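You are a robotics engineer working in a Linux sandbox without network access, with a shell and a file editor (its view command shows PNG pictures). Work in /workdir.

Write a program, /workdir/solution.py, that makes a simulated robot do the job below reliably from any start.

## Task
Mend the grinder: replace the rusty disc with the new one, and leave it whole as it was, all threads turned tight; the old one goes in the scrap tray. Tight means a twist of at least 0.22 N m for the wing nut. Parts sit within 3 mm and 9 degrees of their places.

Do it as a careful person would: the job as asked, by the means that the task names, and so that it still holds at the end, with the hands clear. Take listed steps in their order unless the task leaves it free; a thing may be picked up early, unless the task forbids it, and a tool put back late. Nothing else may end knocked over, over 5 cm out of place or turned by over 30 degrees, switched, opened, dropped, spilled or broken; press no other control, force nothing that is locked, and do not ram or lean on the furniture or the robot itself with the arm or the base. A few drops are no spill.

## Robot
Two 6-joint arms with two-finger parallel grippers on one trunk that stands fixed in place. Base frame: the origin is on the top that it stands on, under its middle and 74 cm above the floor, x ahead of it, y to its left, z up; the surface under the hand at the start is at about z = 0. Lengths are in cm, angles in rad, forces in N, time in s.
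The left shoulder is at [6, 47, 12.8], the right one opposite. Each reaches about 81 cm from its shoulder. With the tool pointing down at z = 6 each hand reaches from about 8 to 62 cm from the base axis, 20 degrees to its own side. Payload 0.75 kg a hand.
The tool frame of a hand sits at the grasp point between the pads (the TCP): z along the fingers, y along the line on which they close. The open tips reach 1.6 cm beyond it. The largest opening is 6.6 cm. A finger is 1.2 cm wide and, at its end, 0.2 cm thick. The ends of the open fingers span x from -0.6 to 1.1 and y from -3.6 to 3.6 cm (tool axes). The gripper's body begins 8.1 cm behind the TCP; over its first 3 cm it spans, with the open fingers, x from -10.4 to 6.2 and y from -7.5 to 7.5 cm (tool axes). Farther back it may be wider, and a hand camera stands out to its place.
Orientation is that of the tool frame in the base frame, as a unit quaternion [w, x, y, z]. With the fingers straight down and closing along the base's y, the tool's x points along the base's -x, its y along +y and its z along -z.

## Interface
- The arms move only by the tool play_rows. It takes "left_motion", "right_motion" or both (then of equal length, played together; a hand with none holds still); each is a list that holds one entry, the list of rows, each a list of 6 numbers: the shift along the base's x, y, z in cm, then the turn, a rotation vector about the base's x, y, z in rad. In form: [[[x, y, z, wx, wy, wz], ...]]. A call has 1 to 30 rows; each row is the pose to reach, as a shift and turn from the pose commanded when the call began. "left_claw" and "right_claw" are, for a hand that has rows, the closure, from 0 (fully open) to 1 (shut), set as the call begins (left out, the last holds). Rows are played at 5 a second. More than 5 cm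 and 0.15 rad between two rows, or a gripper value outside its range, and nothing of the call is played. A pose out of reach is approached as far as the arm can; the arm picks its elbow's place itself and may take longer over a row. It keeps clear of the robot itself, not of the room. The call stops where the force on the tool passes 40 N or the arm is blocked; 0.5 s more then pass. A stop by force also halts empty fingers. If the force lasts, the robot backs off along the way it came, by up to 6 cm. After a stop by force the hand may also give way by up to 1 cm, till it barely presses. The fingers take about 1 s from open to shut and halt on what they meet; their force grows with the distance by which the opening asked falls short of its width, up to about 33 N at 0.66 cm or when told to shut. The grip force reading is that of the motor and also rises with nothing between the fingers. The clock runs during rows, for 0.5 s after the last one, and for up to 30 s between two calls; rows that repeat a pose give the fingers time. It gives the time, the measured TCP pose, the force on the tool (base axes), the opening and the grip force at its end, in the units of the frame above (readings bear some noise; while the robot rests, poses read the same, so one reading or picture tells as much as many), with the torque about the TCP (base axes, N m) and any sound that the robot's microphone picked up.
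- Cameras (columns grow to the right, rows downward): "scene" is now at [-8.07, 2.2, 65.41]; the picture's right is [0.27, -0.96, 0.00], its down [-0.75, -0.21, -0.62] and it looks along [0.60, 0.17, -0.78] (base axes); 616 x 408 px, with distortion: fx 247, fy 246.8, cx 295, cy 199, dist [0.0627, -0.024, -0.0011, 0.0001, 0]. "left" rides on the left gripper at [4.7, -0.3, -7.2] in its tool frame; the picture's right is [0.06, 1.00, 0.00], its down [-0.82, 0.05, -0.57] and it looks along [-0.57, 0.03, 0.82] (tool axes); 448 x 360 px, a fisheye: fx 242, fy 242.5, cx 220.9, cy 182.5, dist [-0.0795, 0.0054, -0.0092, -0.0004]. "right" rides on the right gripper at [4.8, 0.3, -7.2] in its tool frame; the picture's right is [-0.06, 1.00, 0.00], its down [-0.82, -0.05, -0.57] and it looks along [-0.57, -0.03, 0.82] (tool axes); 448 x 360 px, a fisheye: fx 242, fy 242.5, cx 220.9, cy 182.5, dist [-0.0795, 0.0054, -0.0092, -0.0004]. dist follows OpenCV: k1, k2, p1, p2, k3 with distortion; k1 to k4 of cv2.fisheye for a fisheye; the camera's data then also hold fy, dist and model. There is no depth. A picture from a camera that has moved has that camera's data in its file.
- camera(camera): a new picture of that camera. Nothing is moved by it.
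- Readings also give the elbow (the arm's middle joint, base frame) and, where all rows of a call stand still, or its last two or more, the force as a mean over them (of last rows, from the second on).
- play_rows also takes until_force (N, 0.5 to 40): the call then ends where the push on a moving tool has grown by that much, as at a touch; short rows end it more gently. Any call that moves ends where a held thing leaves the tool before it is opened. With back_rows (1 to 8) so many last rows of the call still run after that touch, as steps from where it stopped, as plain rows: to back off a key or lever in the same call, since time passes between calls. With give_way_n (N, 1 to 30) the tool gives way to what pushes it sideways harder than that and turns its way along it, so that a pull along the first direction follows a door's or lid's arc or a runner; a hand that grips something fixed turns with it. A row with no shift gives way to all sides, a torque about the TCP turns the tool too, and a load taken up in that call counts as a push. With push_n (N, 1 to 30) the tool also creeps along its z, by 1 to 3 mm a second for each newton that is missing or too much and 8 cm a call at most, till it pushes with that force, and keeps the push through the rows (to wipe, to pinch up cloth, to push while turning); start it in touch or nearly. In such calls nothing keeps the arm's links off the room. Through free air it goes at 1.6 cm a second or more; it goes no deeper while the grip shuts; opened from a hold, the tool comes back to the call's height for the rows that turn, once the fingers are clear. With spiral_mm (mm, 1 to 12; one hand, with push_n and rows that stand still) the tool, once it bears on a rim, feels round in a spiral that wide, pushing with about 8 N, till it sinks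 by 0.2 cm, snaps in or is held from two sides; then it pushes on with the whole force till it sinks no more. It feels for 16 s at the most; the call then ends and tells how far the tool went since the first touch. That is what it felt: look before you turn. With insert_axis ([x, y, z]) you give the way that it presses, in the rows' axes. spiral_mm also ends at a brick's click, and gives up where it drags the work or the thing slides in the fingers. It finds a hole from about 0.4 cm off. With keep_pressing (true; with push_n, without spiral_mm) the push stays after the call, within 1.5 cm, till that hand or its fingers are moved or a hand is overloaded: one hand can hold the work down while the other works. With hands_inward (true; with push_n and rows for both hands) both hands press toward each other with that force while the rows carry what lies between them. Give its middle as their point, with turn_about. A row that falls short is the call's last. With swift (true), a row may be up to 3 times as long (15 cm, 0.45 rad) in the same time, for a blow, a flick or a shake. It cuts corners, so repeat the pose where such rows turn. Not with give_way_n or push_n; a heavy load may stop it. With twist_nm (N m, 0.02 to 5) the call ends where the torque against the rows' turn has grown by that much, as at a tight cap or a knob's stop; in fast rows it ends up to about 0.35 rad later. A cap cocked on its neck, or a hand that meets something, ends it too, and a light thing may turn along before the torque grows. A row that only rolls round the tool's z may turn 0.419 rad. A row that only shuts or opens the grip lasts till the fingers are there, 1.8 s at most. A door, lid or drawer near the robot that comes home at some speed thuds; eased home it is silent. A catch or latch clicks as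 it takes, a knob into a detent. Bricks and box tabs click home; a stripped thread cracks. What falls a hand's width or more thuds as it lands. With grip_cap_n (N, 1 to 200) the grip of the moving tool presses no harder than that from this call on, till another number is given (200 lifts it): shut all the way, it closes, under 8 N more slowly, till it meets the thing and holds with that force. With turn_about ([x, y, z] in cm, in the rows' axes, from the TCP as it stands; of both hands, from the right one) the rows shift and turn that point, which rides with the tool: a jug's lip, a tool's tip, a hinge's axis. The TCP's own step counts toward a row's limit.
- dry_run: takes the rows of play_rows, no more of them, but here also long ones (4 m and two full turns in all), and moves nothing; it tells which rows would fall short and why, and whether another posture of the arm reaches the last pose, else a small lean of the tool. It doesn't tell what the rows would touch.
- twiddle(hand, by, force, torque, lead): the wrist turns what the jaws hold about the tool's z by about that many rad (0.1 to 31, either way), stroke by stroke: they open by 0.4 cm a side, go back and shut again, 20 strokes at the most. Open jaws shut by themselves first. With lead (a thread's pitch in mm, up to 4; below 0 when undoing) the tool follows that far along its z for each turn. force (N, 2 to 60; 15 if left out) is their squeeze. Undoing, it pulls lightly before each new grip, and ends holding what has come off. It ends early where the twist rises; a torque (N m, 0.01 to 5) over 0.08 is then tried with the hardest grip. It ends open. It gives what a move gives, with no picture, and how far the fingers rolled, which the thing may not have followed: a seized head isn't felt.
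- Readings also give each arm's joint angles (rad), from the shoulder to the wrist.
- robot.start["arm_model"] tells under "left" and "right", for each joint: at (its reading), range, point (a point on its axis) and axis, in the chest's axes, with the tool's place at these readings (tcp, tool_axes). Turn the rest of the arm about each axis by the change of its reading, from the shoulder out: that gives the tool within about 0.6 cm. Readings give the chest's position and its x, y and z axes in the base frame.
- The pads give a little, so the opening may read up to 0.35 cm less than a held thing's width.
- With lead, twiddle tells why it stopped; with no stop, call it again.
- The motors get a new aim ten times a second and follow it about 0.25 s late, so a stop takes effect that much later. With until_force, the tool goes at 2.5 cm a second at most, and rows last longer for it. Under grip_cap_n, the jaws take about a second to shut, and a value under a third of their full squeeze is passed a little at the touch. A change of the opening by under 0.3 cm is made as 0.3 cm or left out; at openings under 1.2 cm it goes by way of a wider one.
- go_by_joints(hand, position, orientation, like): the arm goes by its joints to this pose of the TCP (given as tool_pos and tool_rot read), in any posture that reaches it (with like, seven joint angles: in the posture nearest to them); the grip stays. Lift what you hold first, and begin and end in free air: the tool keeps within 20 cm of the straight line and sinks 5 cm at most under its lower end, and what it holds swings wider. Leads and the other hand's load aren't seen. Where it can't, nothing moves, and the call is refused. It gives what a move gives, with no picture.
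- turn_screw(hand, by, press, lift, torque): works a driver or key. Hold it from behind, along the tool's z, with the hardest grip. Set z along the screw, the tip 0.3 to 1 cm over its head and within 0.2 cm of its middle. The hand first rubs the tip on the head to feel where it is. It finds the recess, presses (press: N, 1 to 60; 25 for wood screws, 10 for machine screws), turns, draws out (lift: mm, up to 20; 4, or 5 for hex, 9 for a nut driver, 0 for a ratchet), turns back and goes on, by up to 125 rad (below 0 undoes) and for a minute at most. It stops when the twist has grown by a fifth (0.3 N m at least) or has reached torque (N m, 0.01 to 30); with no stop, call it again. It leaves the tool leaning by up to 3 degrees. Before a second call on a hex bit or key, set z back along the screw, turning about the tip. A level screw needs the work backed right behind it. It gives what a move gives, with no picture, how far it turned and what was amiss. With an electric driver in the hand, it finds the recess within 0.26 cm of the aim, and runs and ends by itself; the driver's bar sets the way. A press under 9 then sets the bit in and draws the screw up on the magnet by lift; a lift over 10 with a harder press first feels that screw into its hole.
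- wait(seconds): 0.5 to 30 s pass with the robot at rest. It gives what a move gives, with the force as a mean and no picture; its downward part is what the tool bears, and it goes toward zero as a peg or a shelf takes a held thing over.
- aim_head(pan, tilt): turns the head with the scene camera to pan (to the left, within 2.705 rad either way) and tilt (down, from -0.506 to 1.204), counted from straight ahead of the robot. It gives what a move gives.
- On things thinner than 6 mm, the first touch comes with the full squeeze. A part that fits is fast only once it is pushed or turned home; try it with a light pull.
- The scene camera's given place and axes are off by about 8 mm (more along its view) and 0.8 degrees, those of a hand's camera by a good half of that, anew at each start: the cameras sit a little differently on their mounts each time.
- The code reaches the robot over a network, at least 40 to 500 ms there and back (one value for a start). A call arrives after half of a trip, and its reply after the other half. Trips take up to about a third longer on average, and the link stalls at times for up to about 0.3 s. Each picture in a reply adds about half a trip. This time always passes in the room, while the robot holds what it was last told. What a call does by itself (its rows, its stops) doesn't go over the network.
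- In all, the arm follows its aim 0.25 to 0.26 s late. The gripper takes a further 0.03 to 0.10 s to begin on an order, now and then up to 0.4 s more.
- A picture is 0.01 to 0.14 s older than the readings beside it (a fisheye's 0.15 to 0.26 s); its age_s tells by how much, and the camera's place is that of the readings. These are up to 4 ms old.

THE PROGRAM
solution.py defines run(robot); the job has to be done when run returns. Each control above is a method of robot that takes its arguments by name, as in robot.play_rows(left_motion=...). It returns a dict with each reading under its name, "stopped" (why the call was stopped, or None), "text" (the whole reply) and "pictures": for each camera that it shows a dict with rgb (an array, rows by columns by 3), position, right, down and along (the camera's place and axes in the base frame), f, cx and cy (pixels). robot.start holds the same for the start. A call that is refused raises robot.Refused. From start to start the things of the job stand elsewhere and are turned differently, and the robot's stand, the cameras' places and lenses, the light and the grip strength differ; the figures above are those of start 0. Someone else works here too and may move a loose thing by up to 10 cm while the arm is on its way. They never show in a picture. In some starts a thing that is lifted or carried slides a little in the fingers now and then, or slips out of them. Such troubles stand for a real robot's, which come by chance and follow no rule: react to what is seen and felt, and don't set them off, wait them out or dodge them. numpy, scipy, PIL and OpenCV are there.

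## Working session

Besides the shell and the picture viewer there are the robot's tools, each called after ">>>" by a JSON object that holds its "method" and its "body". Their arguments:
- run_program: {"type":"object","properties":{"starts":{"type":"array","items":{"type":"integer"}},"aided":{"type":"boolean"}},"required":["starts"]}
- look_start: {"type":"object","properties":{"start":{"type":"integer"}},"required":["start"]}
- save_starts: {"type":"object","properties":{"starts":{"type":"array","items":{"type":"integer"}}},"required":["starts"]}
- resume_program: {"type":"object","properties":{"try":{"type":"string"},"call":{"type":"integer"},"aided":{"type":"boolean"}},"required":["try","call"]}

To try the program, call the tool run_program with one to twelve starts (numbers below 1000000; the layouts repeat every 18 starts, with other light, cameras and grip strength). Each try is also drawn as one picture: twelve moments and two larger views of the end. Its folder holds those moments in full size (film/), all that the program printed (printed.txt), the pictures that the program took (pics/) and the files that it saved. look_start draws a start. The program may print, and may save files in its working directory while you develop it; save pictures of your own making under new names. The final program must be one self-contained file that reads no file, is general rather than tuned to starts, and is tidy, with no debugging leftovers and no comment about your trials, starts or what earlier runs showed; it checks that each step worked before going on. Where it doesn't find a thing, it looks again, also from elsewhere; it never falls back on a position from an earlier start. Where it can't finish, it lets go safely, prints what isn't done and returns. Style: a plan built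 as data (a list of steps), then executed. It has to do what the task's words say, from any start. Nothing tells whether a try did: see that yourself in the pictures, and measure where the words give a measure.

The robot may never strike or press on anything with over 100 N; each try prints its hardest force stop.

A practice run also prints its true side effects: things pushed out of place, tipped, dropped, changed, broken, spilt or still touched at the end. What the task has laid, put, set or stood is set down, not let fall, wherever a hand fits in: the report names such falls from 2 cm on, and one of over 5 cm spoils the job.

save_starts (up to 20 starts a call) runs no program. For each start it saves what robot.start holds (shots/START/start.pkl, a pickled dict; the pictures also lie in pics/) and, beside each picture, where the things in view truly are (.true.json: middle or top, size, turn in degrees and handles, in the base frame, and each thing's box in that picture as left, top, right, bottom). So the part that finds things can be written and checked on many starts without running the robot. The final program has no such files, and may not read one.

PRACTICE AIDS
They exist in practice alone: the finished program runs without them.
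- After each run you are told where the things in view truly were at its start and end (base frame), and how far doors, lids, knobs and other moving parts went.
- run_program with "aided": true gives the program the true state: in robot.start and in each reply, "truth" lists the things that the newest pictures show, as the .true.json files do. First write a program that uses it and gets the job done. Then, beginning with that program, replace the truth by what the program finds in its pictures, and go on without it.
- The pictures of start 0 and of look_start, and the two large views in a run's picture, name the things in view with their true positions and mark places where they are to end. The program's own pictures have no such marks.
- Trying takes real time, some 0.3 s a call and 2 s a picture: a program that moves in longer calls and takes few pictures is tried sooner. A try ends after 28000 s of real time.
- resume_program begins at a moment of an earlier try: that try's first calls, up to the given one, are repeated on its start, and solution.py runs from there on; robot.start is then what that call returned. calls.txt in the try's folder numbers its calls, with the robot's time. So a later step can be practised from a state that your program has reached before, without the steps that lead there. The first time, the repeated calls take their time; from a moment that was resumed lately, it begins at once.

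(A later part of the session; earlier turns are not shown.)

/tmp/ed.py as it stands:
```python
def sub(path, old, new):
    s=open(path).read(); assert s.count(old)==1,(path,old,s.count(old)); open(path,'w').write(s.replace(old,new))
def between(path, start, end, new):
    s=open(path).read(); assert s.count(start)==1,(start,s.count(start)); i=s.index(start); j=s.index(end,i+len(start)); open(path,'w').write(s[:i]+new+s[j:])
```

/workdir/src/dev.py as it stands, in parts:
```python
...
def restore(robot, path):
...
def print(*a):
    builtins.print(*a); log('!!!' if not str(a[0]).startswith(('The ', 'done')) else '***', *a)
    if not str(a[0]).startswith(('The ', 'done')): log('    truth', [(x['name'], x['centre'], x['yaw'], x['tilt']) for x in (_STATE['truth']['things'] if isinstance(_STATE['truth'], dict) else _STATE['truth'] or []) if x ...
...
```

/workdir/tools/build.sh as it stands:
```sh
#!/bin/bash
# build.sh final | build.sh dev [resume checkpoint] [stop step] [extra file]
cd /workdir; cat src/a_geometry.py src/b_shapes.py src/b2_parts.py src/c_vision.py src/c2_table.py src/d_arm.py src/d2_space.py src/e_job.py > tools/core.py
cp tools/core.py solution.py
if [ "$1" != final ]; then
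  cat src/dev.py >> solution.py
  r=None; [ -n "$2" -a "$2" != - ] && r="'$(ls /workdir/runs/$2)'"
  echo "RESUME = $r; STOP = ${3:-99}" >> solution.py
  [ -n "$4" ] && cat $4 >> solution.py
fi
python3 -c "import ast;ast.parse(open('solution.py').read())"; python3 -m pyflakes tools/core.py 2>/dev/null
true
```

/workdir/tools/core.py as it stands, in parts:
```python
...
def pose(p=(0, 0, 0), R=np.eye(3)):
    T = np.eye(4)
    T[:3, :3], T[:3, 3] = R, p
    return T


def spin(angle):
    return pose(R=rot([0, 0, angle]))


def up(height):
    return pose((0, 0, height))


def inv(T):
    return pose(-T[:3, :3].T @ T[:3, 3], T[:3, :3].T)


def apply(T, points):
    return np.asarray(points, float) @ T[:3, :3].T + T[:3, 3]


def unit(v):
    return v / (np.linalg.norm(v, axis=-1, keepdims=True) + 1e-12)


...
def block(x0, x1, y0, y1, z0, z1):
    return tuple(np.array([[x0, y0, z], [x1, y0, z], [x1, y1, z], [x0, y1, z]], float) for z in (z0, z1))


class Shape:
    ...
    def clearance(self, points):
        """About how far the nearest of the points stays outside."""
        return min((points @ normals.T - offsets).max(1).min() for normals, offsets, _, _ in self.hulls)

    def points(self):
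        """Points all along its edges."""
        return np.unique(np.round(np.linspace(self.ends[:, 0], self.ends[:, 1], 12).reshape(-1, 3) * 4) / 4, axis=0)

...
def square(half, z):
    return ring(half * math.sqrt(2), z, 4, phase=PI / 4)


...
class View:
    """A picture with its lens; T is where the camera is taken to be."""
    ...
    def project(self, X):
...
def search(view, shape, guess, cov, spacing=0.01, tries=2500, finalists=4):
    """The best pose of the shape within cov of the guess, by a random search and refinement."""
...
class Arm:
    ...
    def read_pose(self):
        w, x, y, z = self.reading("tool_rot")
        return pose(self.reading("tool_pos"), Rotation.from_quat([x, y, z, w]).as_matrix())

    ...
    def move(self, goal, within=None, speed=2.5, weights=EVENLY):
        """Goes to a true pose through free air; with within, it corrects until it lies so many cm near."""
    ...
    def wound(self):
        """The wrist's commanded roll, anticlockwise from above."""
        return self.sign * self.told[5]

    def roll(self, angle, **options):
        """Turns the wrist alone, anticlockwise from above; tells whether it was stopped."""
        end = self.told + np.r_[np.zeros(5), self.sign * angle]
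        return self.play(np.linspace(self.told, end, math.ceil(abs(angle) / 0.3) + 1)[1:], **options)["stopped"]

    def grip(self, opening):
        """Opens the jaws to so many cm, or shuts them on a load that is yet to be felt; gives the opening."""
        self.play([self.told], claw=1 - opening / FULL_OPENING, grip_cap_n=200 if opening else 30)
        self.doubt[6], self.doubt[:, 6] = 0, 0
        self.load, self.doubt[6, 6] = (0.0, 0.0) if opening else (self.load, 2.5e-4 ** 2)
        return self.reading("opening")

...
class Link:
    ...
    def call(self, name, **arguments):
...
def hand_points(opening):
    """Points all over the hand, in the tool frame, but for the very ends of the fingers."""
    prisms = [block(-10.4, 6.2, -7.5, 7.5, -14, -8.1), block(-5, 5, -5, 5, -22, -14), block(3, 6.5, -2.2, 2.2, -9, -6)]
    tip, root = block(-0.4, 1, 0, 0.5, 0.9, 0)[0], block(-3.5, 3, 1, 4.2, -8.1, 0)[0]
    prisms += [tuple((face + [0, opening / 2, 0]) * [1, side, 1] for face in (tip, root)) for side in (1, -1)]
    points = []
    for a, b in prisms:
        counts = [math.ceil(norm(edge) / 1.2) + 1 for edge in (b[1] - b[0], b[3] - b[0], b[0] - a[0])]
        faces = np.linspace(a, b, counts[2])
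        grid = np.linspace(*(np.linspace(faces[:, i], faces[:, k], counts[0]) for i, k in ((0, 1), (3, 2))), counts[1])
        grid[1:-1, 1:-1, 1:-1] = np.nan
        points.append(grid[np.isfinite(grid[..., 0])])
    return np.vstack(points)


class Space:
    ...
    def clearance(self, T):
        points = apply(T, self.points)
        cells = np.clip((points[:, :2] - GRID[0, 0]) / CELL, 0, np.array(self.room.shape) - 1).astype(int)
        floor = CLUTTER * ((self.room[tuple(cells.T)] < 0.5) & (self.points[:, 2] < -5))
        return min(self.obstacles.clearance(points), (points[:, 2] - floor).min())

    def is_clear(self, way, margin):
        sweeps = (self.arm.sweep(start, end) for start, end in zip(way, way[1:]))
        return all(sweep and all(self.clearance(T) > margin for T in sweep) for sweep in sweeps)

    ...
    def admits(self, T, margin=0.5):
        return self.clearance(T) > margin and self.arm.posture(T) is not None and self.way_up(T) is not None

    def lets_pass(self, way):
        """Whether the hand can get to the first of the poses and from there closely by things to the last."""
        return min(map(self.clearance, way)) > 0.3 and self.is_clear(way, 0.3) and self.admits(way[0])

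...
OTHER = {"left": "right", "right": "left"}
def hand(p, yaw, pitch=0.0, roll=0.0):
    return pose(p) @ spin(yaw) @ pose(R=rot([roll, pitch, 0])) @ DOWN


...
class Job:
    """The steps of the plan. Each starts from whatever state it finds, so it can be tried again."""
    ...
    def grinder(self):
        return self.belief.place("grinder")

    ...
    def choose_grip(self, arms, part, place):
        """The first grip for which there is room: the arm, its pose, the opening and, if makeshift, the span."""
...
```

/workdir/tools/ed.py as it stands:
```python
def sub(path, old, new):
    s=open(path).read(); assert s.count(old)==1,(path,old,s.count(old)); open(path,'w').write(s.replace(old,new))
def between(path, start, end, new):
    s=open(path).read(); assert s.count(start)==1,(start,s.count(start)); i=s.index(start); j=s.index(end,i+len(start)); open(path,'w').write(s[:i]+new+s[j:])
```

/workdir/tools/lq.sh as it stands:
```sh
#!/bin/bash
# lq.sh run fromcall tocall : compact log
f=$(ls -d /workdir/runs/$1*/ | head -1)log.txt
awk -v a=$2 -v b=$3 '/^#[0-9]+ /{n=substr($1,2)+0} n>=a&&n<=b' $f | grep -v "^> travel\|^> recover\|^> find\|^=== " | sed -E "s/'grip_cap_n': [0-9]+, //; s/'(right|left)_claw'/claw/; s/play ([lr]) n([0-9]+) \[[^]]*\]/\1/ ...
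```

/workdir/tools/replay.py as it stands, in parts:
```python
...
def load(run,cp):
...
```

```bash
cd /workdir && for s in 45 48 47 43; do echo == $s; awk '/^> tighten/{p=1; printf "\n"} /^< tighten/{p=0; print $0} p&&/^#/{for(i=1;i<=NF;i++){if($i=="Tz")t=$(i+1); if($i=="hd")h=$(i+1)}; printf "%s:%s ", h,t}' runs/037_start$s/log.txt | cut -c1-330; done
```

```text
== 45

-107:0.08 -109:0.15 -112:0.23 -114:0.27 -117:0.34 -119:0.36 < tighten 0.34 [([22.8, 7.2, 17.3], 92.0, 0), ([13.5, -15.9, 1.0], -24.0, 0)] [([20.0, 1.0, 8.6], -90.0, 0)]

3:-0.01 0:0.02 -2:0.17 -4:0.29 -6:0.39 -8:0.48 < tighten 0.39 [([22.8, 7.2, 17.3], 92.0, 0), ([22.8, -5.2, 17.3], -165.0, 0)] [([20.0, 1.0, 8.6], -90.0, 0)]
== 48

-131:-0.05 -134:0.04 -135:0.17 -138:0.31 -140:0.4 -142:0.45 < tighten 0.4 [([22.8, 7.2, 17.3], 63.0, 0), ([23.0, -17.7, 1.0], 157.0, 0)] [([20.0, 1.0, 8.6], -90.0, 0)]

25:0.07 23:0.15 21:0.35 18:0.38 < tighten 0.35 [([22.8, 7.2, 17.3], 63.0, 0), ([22.8, -5.2, 17.3], 43.0, 0)] [([20.0, 1.0, 8.6], -90.0, 0)]
== 47

-128:0.03 -130:0.2 -132:0.28 -135:0.33 -138:0.4 < tighten 0.33 [([22.8, 7.2, 17.3], 68.0, 0), ([30.3, -15.3, 1.0], -23.0, 0)] [([20.0, 1.0, 8.6], -90.0, 0)]

3:0.11 1:0.13 -2:0.19 -4:0.26 -7:0.28 -9:0.36 -12:0.47 < tighten 0.36 [([22.8, 7.2, 17.3], 68.0, 0), ([22.8, -5.2, 17.3], -159.0, 0)] [([20.0, 1.0, 8.6], -90.0, 0)]
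== 43

-136:0.04 -139:0.09 -141:0.19 -143:0.29 -146:0.3 -149:0.32 -151:0.46 -154:0.5 < tighten 0.46 [([22.9, 7.2, 17.3], 58.0, 0), ([12.2, -15.4, 1.0], -23.0, 0)] [([20.0, 1.0, 8.6], -90.0, 0)]

4:0.0 3:0.25 0:0.3 -2:0.38 -5:0.39 < tighten 0.38 [([22.9, 7.2, 17.3], 57.0, 0), ([22.8, -5.2, 17.3], -161.0, 0)] [([20.0, 1.0, 8.6], -90.0, 0)]
```

```bash
cd /workdir && f=runs/037_start44/log.txt; n=$(grep -n "did not take the thread" $f | head -1 | cut -d: -f1); c=$(head -$n $f | grep -o "^#[0-9]*" | tail -1 | tr -d '#'); W=170 tools/lq.sh 037_start44 $((c-22)) $((c+55)) | grep -v "fit joined"
```

```text
#366 camera left
 best(F0 at [13.04 17.33 0.00]) NUT score 0.14 n 215 strain 7.3 [13.03 16.09 -0.02] lean 1.8 hd -86
 fit NUT score 0.14 n 215 strain 2.5 [12.97 16.09 0.03] lean 1.8 hd -86
 best(F0 at [8.05 23.31 0.00]) NUT score 0.77 n 225 strain 0.2 [8.07 23.26 -0.10] lean 0.0 hd 64
 fit NUT score 0.76 n 226 strain 0.1 [8.07 23.25 -0.10] lean 0.1 hd 64
> choose_grip left nut 
#367 l {claw: 0.24} -> [13.01 17.31 8.08] lean 0.1 hd 0 F [-0.30 0.58 -0.67] op 5.05 
#368 l -> [13.15 17.40 22.99] lean 0.1 hd 0 F [-0.40 1.00 -2.10] op 5.05 
#369 l -> [8.14 23.17 23.06] lean 0.1 hd -25 F [1.00 -0.90 1.00] op 5.05 
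#370 l -> [8.13 23.30 4.74] lean 0.1 hd -26 F [-0.50 -0.20 -1.20] op 5.05 
#371 camera left
 fit NUT score 0.79 n 241 strain 0.6 [8.12 23.30 -0.01] lean 0.8 hd 65
#372 l -> [8.21 23.25 3.08] lean 0.7 hd -26 F [-1.00 0.70 -0.60] op 5.05 
#373 camera left
 fit NUT score 0.77 n 275 strain 0.7 [8.17 23.23 -0.01] lean 0.6 hd 64
#374 l -> [8.25 23.20 1.98] lean 0.7 hd -25 F [0.20 0.60 -1.40] op 5.05 
> take left nut 
#375 l {claw: 1.0} -> [8.26 23.14 1.98] lean 0.4 hd -26 F [0.09 -0.42 -0.15] op 1.27 
#376 l {'until_force': 18} -> [8.23 23.10 4.03] lean 0.3 hd -26 F [0.40 -2.10 -0.10] op 1.27 
< take None [([8.0, 23.1, 3.1], -26.0, 0), ([17.2, -20.0, 1.0], -23.0, 0)] [([20.0, 1.0, 8.6], -90.0, 0)]
> bring_over left nut 
#377 l -> [8.27 23.01 23.01] lean 0.3 hd -26 F [0.20 -0.30 0.10] op 1.27 
#378 l -> [22.60 7.37 21.66] lean 0.6 hd 97 F [-1.20 2.90 -2.20] op 1.27 
#379 camera left
 fit NUT score 0.67 n 290 strain 0.7 [22.67 7.27 19.65] lean 1.9 hd -173
#380 l -> [22.80 7.03 20.32] lean 1.2 hd 97 F [-0.30 -3.60 0.40] op 1.27 
#381 camera left
 fit NUT score 0.68 n 287 strain 0.5 [22.81 6.91 18.25] lean 0.4 hd -173
#382 l -> [22.82 7.05 19.83] lean 1.5 hd 97 F [0.30 0.60 0.80] op 1.27 
#383 l -> [22.87 7.09 19.69] lean 1.4 hd 97 F [0.50 1.00 0.20] op 1.27 
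#384 l -> [22.91 7.03 19.20] lean 2.2 hd 97 F [-0.10 1.00 5.40] op 1.27 
#385 camera left
 fit NUT score 0.67 n 290 strain 2.5 [22.92 6.88 17.16] lean 1.9 hd -173
< bring_over None [([22.9, 6.9, 18.2], 97.0, 2), ([17.2, -20.0, 1.0], -23.0, 0)] [([20.0, 1.0, 8.6], -90.0, 0)]
#386 l -> [22.90 6.97 19.18] lean 2.3 hd 97 F [1.12 -2.41 3.50] op 1.27 
#387 l {'twist_nm': 0.2} -> [22.85 6.86 19.23] lean 2.7 hd 131 F [0.00 -0.70 1.40] op 1.27 
#388 l -> [22.79 6.98 19.52] lean 2.4 hd 131 F [-1.20 3.48 -2.67] op 1.27 
!!! screw_on left nut: the left nut did not take the thread
 truth [('wing nut', [22.9, 7.0, 18.6], 132.0, 2), ('wing nut', [17.2, -20.0, 1.0], -23.0, 0)]
#389 l {claw: 1.0} -> [22.79 6.97 19.54] lean 2.4 hd 131 F [-1.41 3.15 -2.37] op 1.27 
#390 l -> [22.76 7.19 22.89] lean 2.0 hd 131 F [-0.90 2.60 -2.40] op 1.27 
> screw_on left nut
> start_thread left nut
> bring_over left nut 
#391 l -> [22.73 7.14 22.98] lean 2.4 hd 142 F [1.70 -4.90 0.80] op 1.27 
#392 l -> [22.83 7.27 22.48] lean 3.6 hd -48 F [1.80 -4.00 0.30] op 1.27 
#393 l -> [22.78 7.29 21.91] lean 4.2 hd 99 F [-1.70 4.40 -1.80] op 1.27 
#394 camera left
 fit NUT score 0.70 n 247 strain 0.6 [22.80 7.08 19.87] lean 1.3 hd -171
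#395 l -> [22.94 7.02 20.05] lean 2.6 hd 99 F [1.90 -2.50 -0.40] op 1.27 
#396 camera left
 fit NUT score 0.66 n 249 strain 0.0 [22.97 6.87 17.98] lean 0.5 hd -171
#397 l -> [22.87 7.12 19.84] lean 2.6 hd 99 F [-0.20 2.60 -1.60] op 1.27 
#398 l -> [22.90 7.08 19.12] lean 3.6 hd 99 F [0.80 -1.20 8.30] op 1.27 
#399 camera left
 fit NUT score 0.67 n 249 strain 3.2 [22.93 6.91 17.12] lean 2.2 hd -171
< bring_over None [([22.9, 7.0, 18.2], 99.0, 3), ([17.2, -20.0, 1.0], -23.0, 0)] [([20.0, 1.0, 8.6], -90.0, 0)]
#400 l -> [22.93 6.95 19.18] lean 4.1 hd 99 F [1.66 -3.18 4.89] op 1.27 
#401 l {'twist_nm': 0.2} -> [22.88 7.00 19.23] lean 4.3 hd 131 F [0.70 -2.40 1.00] op 1.27 
#402 l -> [22.84 7.10 19.38] lean 4.0 hd 131 F [-0.70 1.64 -2.52] op 1.27 
!!! screw_on left nut: the left nut did not take the thread
 truth [('wing nut', [22.9, 7.1, 18.4], 133.0, 3), ('wing nut', [17.2, -20.0, 1.0], -23.0, 0)]
#403 l {claw: 1.0} -> [22.85 7.09 19.41] lean 4.0 hd 131 F [-0.59 1.42 -2.70] op 1.27 
#404 l -> [22.80 7.33 22.96] lean 4.3 hd 131 F [0.30 -0.50 -0.40] op 1.27 
> screw_on left nut
> start_thread left nut
> bring_over left nut 
#405 l -> [22.82 7.34 22.95] lean 4.5 hd 142 F [1.10 -2.90 -0.50] op 1.27 
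#406 l -> [22.85 7.34 22.51] lean 5.3 hd -48 F [2.00 -2.50 -0.50] op 1.27 
#407 l -> [22.83 7.41 21.90] lean 5.7 hd 100 F [-0.50 2.20 -2.40] op 1.27 
#408 camera left
 fit NUT score 0.73 n 248 strain 0.6 [22.88 7.20 19.93] lean 1.2 hd -169
#409 l -> [22.89 7.12 20.06] lean 4.3 hd 99 F [-0.10 -0.50 -0.40] op 1.27 
#410 camera left
 fit NUT score 0.68 n 248 strain 0.0 [22.92 6.95 18.09] lean 0.3 hd -169
#411 l -> [22.82 7.22 19.47] lean 4.1 hd 100 F [-0.30 1.50 -1.30] op 1.27 
#412 l -> [22.84 7.12 19.56] lean 4.3 hd 99 F [0.40 1.00 -1.10] op 1.27 
#413 l -> [22.78 7.19 18.91] lean 4.9 hd 99 F [-0.40 2.10 6.50] op 1.27 
#414 camera left
 fit NUT score 0.66 n 249 strain 1.0 [22.80 7.05 16.93] lean 0.6 hd -166
< bring_over None [([22.8, 7.1, 17.9], 104.0, 0), ([17.2, -20.0, 1.0], -23.0, 0)] [([20.0, 0.9, 8.6], -90.0, 0)]
#415 l -> [22.78 7.18 18.90] lean 4.9 hd 99 F [-0.03 0.99 6.28] op 1.27 
#416 l {'twist_nm': 0.2} -> [22.80 7.09 18.85] lean 5.2 hd 132 F [1.10 -1.80 4.70] op 1.2 
#417 l -> [22.79 7.08 18.86] lean 4.9 hd 132 F [0.30 -0.34 -8.16] op 1.2 
#418 l -> [22.79 7.08 18.86] lean 4.9 hd 132 F [0.10 0.20 -2.60] op 1.2 
> regrip left nut 
#419 l {claw: 0.24} -> [22.80 7.07 18.87] lean 4.9 hd 132 F [0.03 -0.03 -0.54] op 5.0 
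#420 l -> [22.82 6.91 18.65] lean 0.2 hd 132 F [0.40 -2.60 0.90] op 5.0 
#421 l {'twist_nm': 0.25} -> [22.79 6.96 18.68] lean 0.3 hd -69 F [1.00 -2.00 0.30] op 5.0 
< regrip None [([22.8, 7.1, 17.8], 154.0, 0), ([17.2, -20.0, 1.0], -23.0, 0)] [([20.0, 0.9, 8.6], -90.0, 0)]
< start_thread [([22.8, 7.1, 17.8], 154.0, 0), ([17.2, -20.0, 1.0], -23.0, 0)] [([20.0, 0.9, 8.6], -90.0, 0)]
#422 l {claw: 1.0} -> [22.83 6.91 18.68] lean 0.2 hd -68 F [0.74 -1.79 -0.15] op 1.22 
#423 l {'twist_nm': 0.15} -> [22.75 7.02 18.64] lean 0.3 hd 131 F [-0.60 -1.50 -0.10] op 1.22 
> regrip left nut 
#424 l {claw: 0.24} -> [22.75 7.01 18.66] lean 0.3 hd 130 F [-0.58 1.47 -1.81] op 5.02 
#425 l {'twist_nm': 0.25} -> [22.81 6.87 18.70] lean 0.3 hd -50 F [0.60 -1.20 0.40] op 5.02 
< regrip None [([22.8, 7.1, 17.8], -25.0, 0), ([17.2, -20.0, 1.0], -23.0, 0)] [([20.0, 0.9, 8.6], -90.0, 0)]
#426 l {claw: 1.0} -> [22.85 6.94 18.71] lean 0.2 hd -50 F [-0.63 0.60 -0.18] op 1.22 
#427 l {'twist_nm': 0.15} -> [22.75 7.02 18.67] lean 0.3 hd 131 F [-1.20 2.50 0.10] op 1.22 
> regrip left nut 
#428 l {claw: 0.24} -> [22.76 7.01 18.69] lean 0.3 hd 130 F [-0.83 1.27 -1.90] op 5.02 
#429 l {'twist_nm': 0.25} -> [22.79 6.89 18.70] lean 0.2 hd -50 F [0.30 -1.00 -0.10] op 5.02 
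< regrip None [([22.8, 7.1, 17.7], 155.0, 0), ([17.2, -20.0, 1.0], -23.0, 0)] [([20.0, 0.9, 8.6], -90.0, 0)]
#430 l {claw: 1.0} -> [22.81 6.99 18.69] lean 0.2 hd -50 F [-0.24 -0.17 -0.36] op 1.2 
#431 l {'twist_nm': 0.15} -> [22.82 6.98 18.64] lean 0.2 hd 131 F [0.80 0.00 -0.60] op 1.2 
> regrip left nut 
#432 l {claw: 0.24} -> [22.83 6.97 18.65] lean 0.2 hd 130 F [-0.34 0.84 -0.62] op 5.0 
#433 l {'twist_nm': 0.25} -> [22.85 6.94 18.68] lean 0.2 hd -50 F [0.10 -2.60 0.50] op 5.0 
< regrip None [([22.8, 7.1, 17.7], -25.0, 0), ([17.2, -20.0, 1.0], -23.0, 0)] [([20.0, 0.9, 8.6], -90.0, 0)]
#434 l {claw: 1.0} -> [22.86 6.95 18.68] lean 0.2 hd -50 F [0.95 -2.21 0.74] op 1.22 
#435 l {'twist_nm': 0.15} -> [22.76 7.04 18.65] lean 0.3 hd 131 F [-0.60 0.70 -0.40] op 1.22 
> regrip left nut 
#436 l {claw: 0.24} -> [22.76 7.03 18.66] lean 0.3 hd 130 F [-0.74 0.77 -0.64] op 5.02 
#437 l {'twist_nm': 0.25} -> [22.83 6.88 18.67] lean 0.3 hd -50 F [-0.20 -1.00 -0.60] op 5.02 
#438 l -> [22.86 6.84 18.54] lean 0.3 hd -50 F [1.50 -2.80 0.70] op 5.02 
< regrip None [([22.8, 7.1, 17.6], 155.0, 0), ([17.2, -20.0, 1.0], -23.0, 0)] [([20.0, 0.9, 8.6], -90.0, 0)]
#439 l {claw: 1.0} -> [22.86 6.92 18.55] lean 0.2 hd -50 F [-0.52 0.98 -0.05] op 1.22 
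#440 l {'twist_nm': 0.15} -> [22.75 7.04 18.51] lean 0.3 hd 131 F [-0.90 2.90 -0.10] op 1.22 
> regrip left nut 
#441 l {claw: 0.24} -> [22.82 7.04 18.52] lean 0.3 hd 130 F [-0.42 0.45 -0.38] op 5.02 
#442 l {'twist_nm': 0.25} -> [22.87 6.83 18.55] lean 0.5 hd -50 F [0.60 -1.20 -0.10] op 5.02 
< regrip None [([22.8, 7.1, 17.6], -24.0, 0), ([17.2, -20.0, 1.0], -23.0, 0)] [([20.0, 0.9, 8.6], -90.0, 0)]
#443 l {claw: 1.0} -> [22.88 6.87 18.55] lean 0.3 hd -50 F [-0.44 0.56 -0.17] op 1.22 
```

```bash
cd /workdir && python3 - <<'E'
import glob,re,numpy as np
for d in sorted(glob.glob('runs/037_*/')):
    out={}
    for l in open(d+'log.txt'):
        m=re.search(r"play ([lr]) n\d+ .*'twist_nm': (0.25|0.15|0.55)\}.* Tz (\S+) op \S+ gf \S+ +$",l)
        if m: out.setdefault(m[1]+m[2],[]).append(float(m[3]))
    print(d[-4:-1],' '.join('%s %.2f±%.2f(%.2f)'%(k,np.mean(v),np.std(v),np.abs(v).max()) for k,v in sorted(out.items())))
E
grep -h "heard" runs/037_*/log.txt | grep -o "'heard': '[^']*'" | sort | uniq -c
grep -h -A1 '^!!!' runs/037_*/log.txt | cut -c1-200
```

```text
t37 l0.15 0.05±0.03(0.08) l0.25 0.00±0.02(0.05) l0.55 -0.03±0.03(0.07) r0.15 0.04±0.02(0.07) r0.25 0.00±0.02(0.04) r0.55 -0.04±0.03(0.08)
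t38 l0.15 0.04±0.03(0.09) l0.25 0.00±0.02(0.07) l0.55 -0.04±0.02(0.08) r0.15 0.04±0.02(0.07) r0.25 -0.00±0.02(0.04) r0.55 -0.04±0.02(0.08)
t39 l0.15 0.05±0.02(0.07) l0.25 0.00±0.02(0.04) l0.55 -0.03±0.02(0.07) r0.15 0.04±0.02(0.07) r0.25 0.01±0.02(0.04) r0.55 -0.03±0.02(0.07)
t40 l0.15 0.04±0.01(0.07) l0.25 0.01±0.02(0.05) l0.55 -0.04±0.02(0.08) r0.15 0.03±0.02(0.06) r0.25 -0.00±0.02(0.04) r0.55 -0.03±0.03(0.06)
t41 l0.15 0.06±0.03(0.08) l0.25 0.00±0.02(0.05) l0.55 -0.03±0.03(0.10) r0.15 0.06±0.03(0.09) r0.25 0.00±0.02(0.04) r0.55 -0.03±0.03(0.07)
t42 l0.15 0.04±0.02(0.06) l0.25 -0.00±0.02(0.04) l0.55 -0.03±0.03(0.08) r0.15 0.03±0.01(0.06) r0.25 -0.01±0.02(0.06) r0.55 -0.04±0.02(0.08)
t43 l0.15 0.04±0.02(0.07) l0.25 -0.00±0.02(0.04) l0.55 -0.04±0.03(0.08) r0.15 0.04±0.01(0.06) r0.25 0.00±0.02(0.03) r0.55 -0.03±0.03(0.06)
t44 l0.15 0.04±0.02(0.07) l0.25 -0.00±0.02(0.04) l0.55 -0.02±0.02(0.06) r0.15 0.04±0.02(0.07) r0.25 0.00±0.02(0.04) r0.55 -0.03±0.03(0.07)
t45 l0.15 0.06±0.01(0.08) l0.25 0.01±0.01(0.04) l0.55 -0.03±0.02(0.07) r0.15 0.04±0.02(0.08) r0.25 0.00±0.02(0.04) r0.55 -0.04±0.02(0.08)
t46 l0.15 0.04±0.02(0.08) l0.25 -0.01±0.02(0.04) l0.55 -0.02±0.03(0.06) r0.15 0.03±0.02(0.07) r0.25 -0.00±0.02(0.04) r0.55 -0.03±0.01(0.04)
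t47 l0.15 0.04±0.01(0.06) l0.25 0.00±0.02(0.04) l0.55 -0.03±0.02(0.06) r0.15 0.04±0.03(0.10) r0.25 -0.00±0.02(0.04) r0.55 -0.03±0.03(0.07)
t48 l0.15 0.03±0.02(0.06) l0.25 0.00±0.03(0.06) l0.55 -0.04±0.02(0.09) r0.15 0.05±0.02(0.08) r0.25 0.00±0.02(0.04) r0.55 -0.03±0.02(0.06)
      1 'heard': 'thud'
!!! lay_aside left nut: the left arm was stopped: stopped in row 7 (left hand): the held thing left the tool; the commanded pose is now the measured one
    truth [('wing nut', [13.1, 17.1, 1.0], -22.0, 0), ('wing nut', [30.4, -16.0, 1.0], -23.0, 0)]
--
!!! fit new disc: the right arm was stopped: stopped in row 5 (right hand): the held thing left the tool; the commanded pose is now the measured one
    truth [('new disc', [27.5, -20.5, 1.8], 175.0, 11)]
--
!!! fit brass collar: the brass collar did not come up: stopped in row 6 (right hand): the held thing left the tool; the commanded pose is now the measured one
    truth [('brass collar', [14.0, -16.5, 0.5], -179.0, 0)]
--
!!! fit new disc: the new disc did not come up: stopped in row 11 (right hand): the held thing left the tool; the commanded pose is now the measured one
    truth [('new disc', [18.6, -34.3, 1.0], 32.0, 0)]
--
!!! screw_on left nut: the left nut is no longer where it was
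    truth [('wing nut', [8.1, 23.2, 1.0], -26.0, 0), ('wing nut', [17.2, -20.0, 1.0], -23.0, 0)]
--
!!! screw_on left nut: the left nut did not take the thread
    truth [('wing nut', [22.9, 7.0, 18.6], 132.0, 2), ('wing nut', [17.2, -20.0, 1.0], -23.0, 0)]
--
!!! screw_on left nut: the left nut did not take the thread
    truth [('wing nut', [22.9, 7.1, 18.4], 133.0, 3), ('wing nut', [17.2, -20.0, 1.0], -23.0, 0)]
--
!!! fit brass collar: the brass collar is no longer where it was
    truth [('brass collar', [40.5, -15.0, 0.5], 169.0, 0)]
```

```bash
cd /workdir && cp -r src keep/src_v4 && tools/build.sh final && cp solution.py keep/v4_final.py && ls runs/035_start35/film/ && python3 - <<'E'
from PIL import Image
import glob
fs=sorted(glob.glob('runs/035_start35/film/*'))
ims=[Image.open(f).convert('RGB') for f in fs]; print([i.size for i in ims])
a=ims[11]; b=ims[7]
W,H=a.size
A=a.crop((int(W*.25),int(H*.55),int(W*.7),H)).resize((720,480),Image.LANCZOS).point(lambda v:min(255,int(255*(v/255)**.6)))
B=b.crop((0,int(H*.55),int(W*.45),H)).resize((720,480),Image.LANCZOS).point(lambda v:min(255,int(255*(v/255)**.6)))
o=Image.new('RGB',(1440,480)); o.paste(A,(0,0)); o.paste(B,(720,0)); o.save('view/a.png')
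E
```

```text
00_462s.png
01_547s.png
02_614s.png
03_728s.png
04_883s.png
05_1097s.png
06_1258s.png
07_1521s.png
08_1765s.png
09_2195s.png
10_2584s.png
11_2950s.png
[(640, 400), (640, 400), (640, 400), (640, 400), (640, 400), (640, 400), (640, 400), (640, 400), (640, 400), (640, 400), (640, 400), (640, 400)]
```

View /workdir/view/a.png

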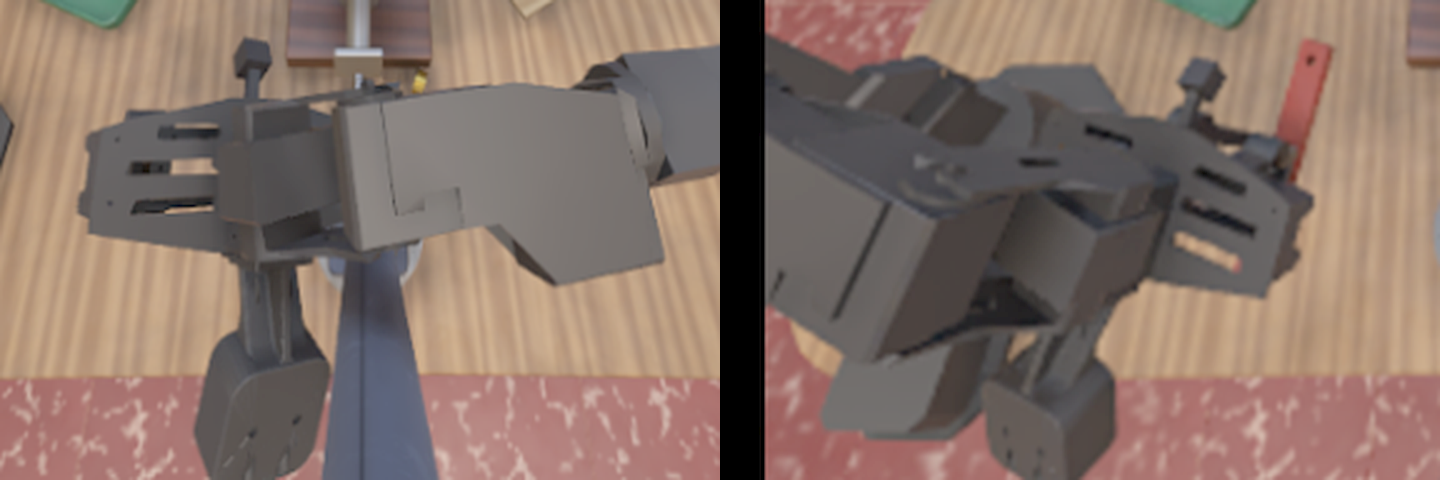

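```bash
cd /workdir && nproc && cat > tools/zones.py <<'E'
import sys,os,pickle,time,multiprocessing as mp
os.environ['OMP_NUM_THREADS']='1'; os.environ['OPENBLAS_NUM_THREADS']='1'
os.chdir('/tmp')
src=open('/workdir/tools/core.py').read()+open('/workdir/src/dev.py').read()
exec(compile(src,'sol','exec'),globals())
job,_=restore(None,'/workdir/runs/030_start35/cp_226.pkl')
if len(sys.argv)>3: exec(open(sys.argv[3]).read(),globals())
class Go(Exception): pass
def use(self,side): raise Go()
Job.use=use
name=sys.argv[1]; part=job.parts[name]; lie=part.lies[int(sys.argv[2])]
body=job.body()
def test(xy):
    x,y=xy; t=time.process_time()
    z=3.07 if abs(x)<6.9 and abs(y)<7.9 else 0
    place=job.grinder()@pose((x,y,z))@spin(0.4)@lie
    if body.clearance(apply(up(0.2)@place,part.shape.points()))<0: return '#',0
    arms=[job.arms[part.side],job.arms[OTHER[part.side]]]
    try: r=job.choose_grip(arms,part,place); c='G' if r[3] is None else 'g'
    except Go: c='p'
    except Trouble: c='.'
    return c,time.process_time()-t
xs=np.arange(11.5,-15,-1.5); ys=np.arange(0,-13,-1.5)
with mp.Pool(os.cpu_count()) as p: R=p.map(test,[(x,y) for x in xs for y in ys],1)
k=0
for x in xs:
    builtins.print('%5.1f'%x,' '.join(r[0] for r in R[k:k+len(ys)])); k+=len(ys)
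builtins.print('none',sum(r[0]=='.' for r in R),'max cpu %.1f'%max(r[1] for r in R))
E
time python3 tools/zones.py "brass collar" 0
```

```text
2
 11.5 p g g g g g g G G
 10.0 . . g g g g g g G
  8.5 . . . . . g g g G
  7.0 # # # # # # # g g
  5.5 # # . . p g # g g
  4.0 . . . . g g # g g
  2.5 # # . . g g # g g
  1.0 # # # . g g # g g
 -0.5 # # # . g g # g g
 -2.0 # # # . g g # g g
 -3.5 # . . g g g # g g
 -5.0 . . . g g g # g g
 -6.5 . . . . g g # g G
 -8.0 # # # # # # G G G
 -9.5 . . . . . G G G G
-11.0 . . . . . p G G G
-12.5 . . . g g g G G G
-14.0 . . . . g g g G G
none 44 max cpu 19.9
real	5m28.110s
user	10m43.680s
sys	0m0.933s
```

```bash
cd /workdir && cat > src/x_hand.py <<'E'

def run(robot):
    job = Job(robot); arm = job.arms['right']; out = []
    job.link.call('aim_head', pan=0, tilt=0.9)
    job.arms['left'].move(hand((21, 36, 26), 0))
    for op in (0.0,):
        arm.grip(op)
        arm.move(hand((30, -5, 28), 0))
        base = hand((28, 8, 30), 1.57, -1.3)
        if base[1, 2] < 0: base = hand((28, 8, 30), 1.57, 1.3)
        arm.move(base)
        for k in range(8):
            goal = -2.75 + k * 0.785
            arm.roll(goal - arm.wound())
            p = job.link.call('camera', camera='scene')['pictures']['scene']
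            out.append((p, arm.read_pose()))
    arm.roll(-arm.wound()); arm.move(hand((21, -36, 26), 0))
    out.append((job.link.call('camera', camera='scene')['pictures']['scene'], arm.read_pose()))
    pickle.dump(out, open('hand.pkl', 'wb'))
E
tools/build.sh dev - 99 src/x_hand.py
```

```text
(no output)
```

>>> {"method": "run_program", "body": {"starts": [0], "aided": true}}

```text
start 0: the program ran to its end; ended at 45 s after 25 calls; force stops 0; side effects: none; picture: runs/038_start0/film.png
truly, at the start (base frame, cm): new disc middle [23.4, -28.4, 1.9], turned 97.0 degrees; brass collar middle [22.8, 1.0, 14.7], turned -90.0 degrees; red yoke middle [22.8, 1.0, 16.8], turned -90.0 degrees; wing nut middle [22.8, 7.2, 17.3], turned -90.0 degrees; wing nut middle [22.8, -5.2, 17.3], turned -90.0 degrees; rusty disc middle [22.8, 1.0, 13.2], turned -90.0 degrees; mill scrap top [28.2, 25.4, 0.4], turned -57.0 degrees; masa grinder middle [20.0, 1.0, 8.6], turned -90.0 degrees; spares board middle [28.9, -25.1, 0.5], turned -88.0 degrees; scrap tray middle [28.2, 25.4, 1.1], turned -57.0 degrees
truly, at the end (base frame, cm): new disc middle [23.4, -28.4, 1.9], turned 97.0 degrees; brass collar middle [22.8, 1.0, 14.7], turned -90.0 degrees; red yoke middle [22.8, 1.0, 16.8], turned -90.0 degrees; wing nut middle [22.8, 7.2, 17.3], turned -90.0 degrees; wing nut middle [22.8, -5.2, 17.3], turned -90.0 degrees; rusty disc middle [22.8, 1.0, 13.2], turned -90.0 degrees; mill scrap top [28.2, 25.4, 0.4], turned -57.0 degrees; scrap tray middle [28.2, 25.4, 1.1], turned -57.0 degrees; spares board middle [28.9, -25.1, 0.5], turned -88.0 degrees; masa grinder leaflet middle [56.8, 38.2, 13.3], turned -83.0 degrees; masa grinder middle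 [20.0, 1.0, 8.6], turned -90.0 degrees; pink t-shirt middle [58.6, -37.6, 3.3], its own corners (two of the hem, then the upper outer ends) [[49.3, -39.8, 0.6], [57.9, -41.7, 0.2], [66.4, -44.7, 0.2], [54.7, -28.3, 0.1]], the middle of its top edge [67.5, -34.1, 1.5], 22% lying open
```

```bash
cd /workdir && cat > tools/handview.py <<'E'
import pickle,sys
exec(open('/workdir/tools/core.py').read())
out=pickle.load(open('/workdir/runs/038_start0/hand.pkl','rb'))
# orthographic re-projection on the tool's planes, 1 cm grid
S=14; tiles=[]
for p,T in out[:8]:
    v=View(p); eye=apply(inv(T),v.T[:3,3]); plane='xz' if abs(eye[1])>abs(eye[0]) else 'yz'
    a=np.degrees(np.arctan2(eye[1],eye[0])); print(np.round(eye,1),round(a),plane)
    u,z=np.meshgrid(np.arange(-18,18,1/S),np.arange(-26,3,1/S))
    n=unit(np.r_[eye[:2],0]); t=np.array([-n[1],n[0],0])
    if plane=='xz': t=np.array([1,0,0])
    else: t=np.array([0,1,0])
    P=u[...,None]*t+z[...,None]*Z
    im=cv2.remap(v.rgb,v.project(apply(inv(v.T)@T,P)).astype(np.float32),None,cv2.INTER_CUBIC)
    im=(255*(im/255.)**0.6).astype(np.uint8).copy()
    for k in range(-15,16,5):
        cv2.line(im,(int((k+18)*S),0),(int((k+18)*S),im.shape[0]),(0,255,255),1); cv2.putText(im,str(k),(int((k+18)*S)+2,12),0,0.4,(255,255,0))
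    for k in range(-25,3,5):
        cv2.line(im,(0,int((k+26)*S)),(im.shape[1],int((k+26)*S)),(0,255,255),1); cv2.putText(im,str(k),(0,int((k+26)*S)-2),0,0.4,(255,255,0))
    cv2.putText(im,'%s %d'%(plane,a),(200,im.shape[0]-8),0,0.6,(255,255,255),2)
    tiles.append((min(a%90,90-a%90),im))
best=[im for _,im in sorted(tiles,key=lambda t:t[0])[:4]]
cv2.imwrite('/workdir/view/a.png',np.vstack([np.hstack(best[:2]),np.hstack(best[2:])])[...,::-1])
E
python3 tools/handview.py
```

```text
[-16.2 -44.3 -16.2] -110 xz
[ 19.4 -42.9 -16.2] -66 xz
[ 44.  -17.  -16.1] -21 yz
[ 43.2  18.7 -16.2] 23 yz
[ 17.2  43.9 -16.3] 69 xz
[-19.3  43.  -16.1] 114 xz
[-44.   16.8 -16.1] 159 yz
[-43.1 -19.1 -16.2] -156 yz
```

View /workdir/view/a.png

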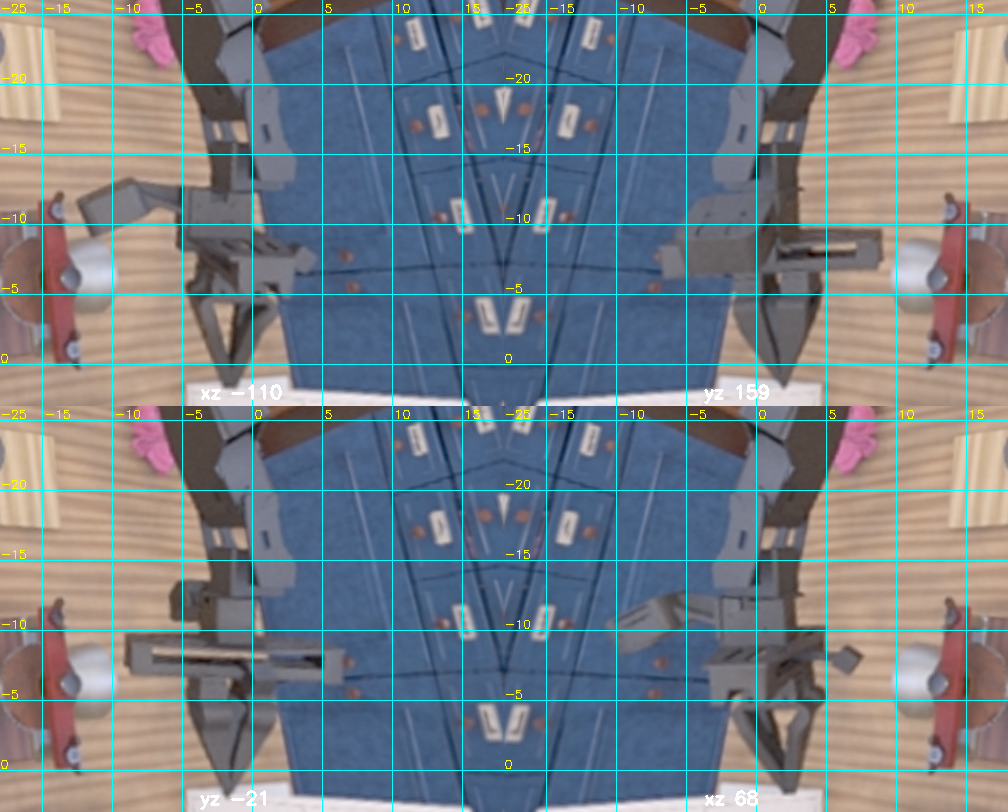

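```bash
cd /workdir && python3 - <<'E'
import sys; sys.path.insert(0,'tools')
from ed import *
between('src/d2_space.py','    prisms = [block(-10.4','    points = []','''    prisms = [block(-1.7, 1.7, -7.5, 7.5, -9.8, -6.6), block(-11, 3, -2.8, 2.8, -13.5, -8.1),
              block(2, 6.4, -1.5, 1.5, -9.5, -6), block(-4, 4, -4, 4, -22, -13)]
    tip, root = block(-0.4, 1, 0, 0.5, 0.9, 0)[0], block(-3.4, 3.2, 0, 3.8, -6.6, 0)[0]
    prisms += [tuple((face + [0, opening / 2, 0]) * [1, side, 1] for face in (tip, root)) for side in (1, -1)]
''')
sub('src/d2_space.py','''        return min(map(self.clearance, way)) > 0.3 and self.is_clear(way, 0.3) and self.admits(way[0])''',
'''        return all(self.clearance(T) > 0.3 for T in way[::-1]) and self.is_clear(way, 0.3) and self.admits(way[0])''')
E
tools/build.sh final; cat > tools/handview2.py <<'E'
import pickle,sys
exec(open('/workdir/tools/core.py').read())
out=pickle.load(open('/workdir/runs/038_start0/hand.pkl','rb'))
P=hand_points(0); tiles=[]; off=np.array(eval(sys.argv[1]))
for p,T in out[:8]:
    v=View(p); uv=v.project(apply(inv(v.T)@pose(off)@T,P)); c=v.project(apply(inv(v.T)@T,(0,0,-9))).astype(int)
    S=2.4; x0,y0=c-75
    im=cv2.resize(v.rgb[y0:y0+150,x0:x0+150],None,fx=S,fy=S,interpolation=cv2.INTER_CUBIC); im=(255*(im/255.)**0.6).astype(np.uint8).copy()
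    for q in ((uv-[x0,y0]+.5)*S-.5).round().astype(int):
        if 0<=q.min() and q.max()<360: im[q[1],q[0]]=(255,255,0)
    tiles.append(im)
cv2.imwrite('/workdir/view/a.png',np.vstack([np.hstack(tiles[:4]),np.hstack(tiles[4:])])[...,::-1])
E
python3 tools/handview2.py "(-1.5,0,0)"
```

```text
(no output)
```

View /workdir/view/a.png

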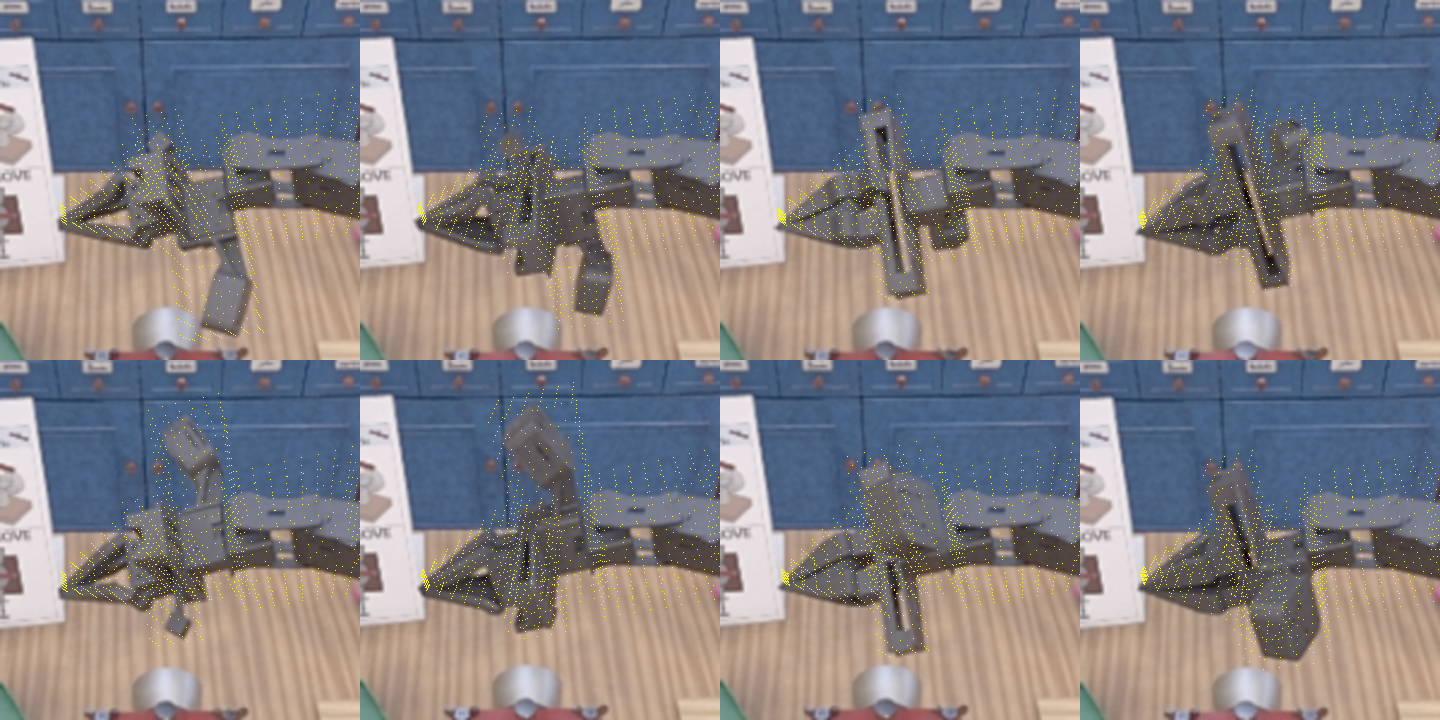

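```bash
cd /workdir && python3 - <<'E'
import sys; sys.path.insert(0,'tools')
from ed import *
between('src/b_shapes.py','        """About how far the nearest of the points stays outside."""','    def points(self)','''        """About how far the nearest of the points stays outside, up to 3 cm."""
        least = 3.0
        for normals, offsets, middle, reach in self.hulls:
            near = points[np.square(points - middle) @ np.ones(3) < (reach + max(least, 0)) ** 2]
            least = (near @ normals.T - offsets).max(1).min(initial=least)
        return least

''')
E
tools/build.sh final; time timeout 560 python3 tools/zones.py "brass collar" 0
```

```text
 11.5 p g g g g g g G G
 10.0 . . g g g g g G G
  8.5 . . . . . g g G G
  7.0 # # # # # # # g G
  5.5 # # . . p g # g G
  4.0 . . . . g g # g G
  2.5 # # . . g g # g g
  1.0 # # # . g g # g G
 -0.5 # # # . g g # g g
 -2.0 # # # p g g # g g
 -3.5 # . . p g g # g G
 -5.0 . . . g g g # G G
 -6.5 . . . g g g # G G
 -8.0 # # # # # # G G G
 -9.5 . . . . p g G G G
-11.0 . . . . g G G G G
-12.5 . . . p g g G G G
-14.0 . . . . g g g G G
none 40 max cpu 1.8
real	0m31.866s
user	1m2.203s
sys	0m0.779s
```

```bash
cd /workdir && cat > /tmp/v1.py <<'E'
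YAWS = tuple(sorted(np.arange(-7,9)*0.4,key=abs))
E
cat > /tmp/v2.py <<'E'
YAWS = tuple(sorted(np.arange(-7,9)*0.4,key=abs))
LEANS = LEANS+(1.25,-1.25)
CLUTTER=0
E
python3 tools/zones.py "brass collar" 0 /tmp/v1.py > /tmp/z1; python3 tools/zones.py "brass collar" 0 /tmp/v2.py > /tmp/z2; paste /tmp/z1 /tmp/z2
```

```text
 11.5 p g g g g g G G G	 11.5 p g g g g g G G G
 10.0 . . g g g g g G G	 10.0 . . g g g g g G G
  8.5 . . . . . g g G G	  8.5 . . . p p g g G G
  7.0 # # # # # # # G G	  7.0 # # # # # # # G G
  5.5 # # . p p g # G G	  5.5 # # . p p g # G G
  4.0 . . . . g g # g G	  4.0 . . . . g g # g G
  2.5 # # . . g g # g g	  2.5 # # . . g g # g g
  1.0 # # # . g g # g G	  1.0 # # # . g g # g G
 -0.5 # # # . g g # g g	 -0.5 # # # . g g # g g
 -2.0 # # # p g g # g g	 -2.0 # # # p g g # g g
 -3.5 # . . p g g # g G	 -3.5 # . . g g g # g G
 -5.0 . . . g g g # G G	 -5.0 . . p g g g # G G
 -6.5 . . p g g g # G G	 -6.5 . . p g g g # G G
 -8.0 # # # # # # G G G	 -8.0 # # # # # # G G G
 -9.5 . . . . p g G G G	 -9.5 . . . . p g G G G
-11.0 . . . . g G G G G	-11.0 . . . p g G G G G
-12.5 . . . p g g G G G	-12.5 . . . g g g G G G
-14.0 . . . . g g g G G	-14.0 . . p g g g g G G
none 38 max cpu 3.4	none 32 max cpu 4.2
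```

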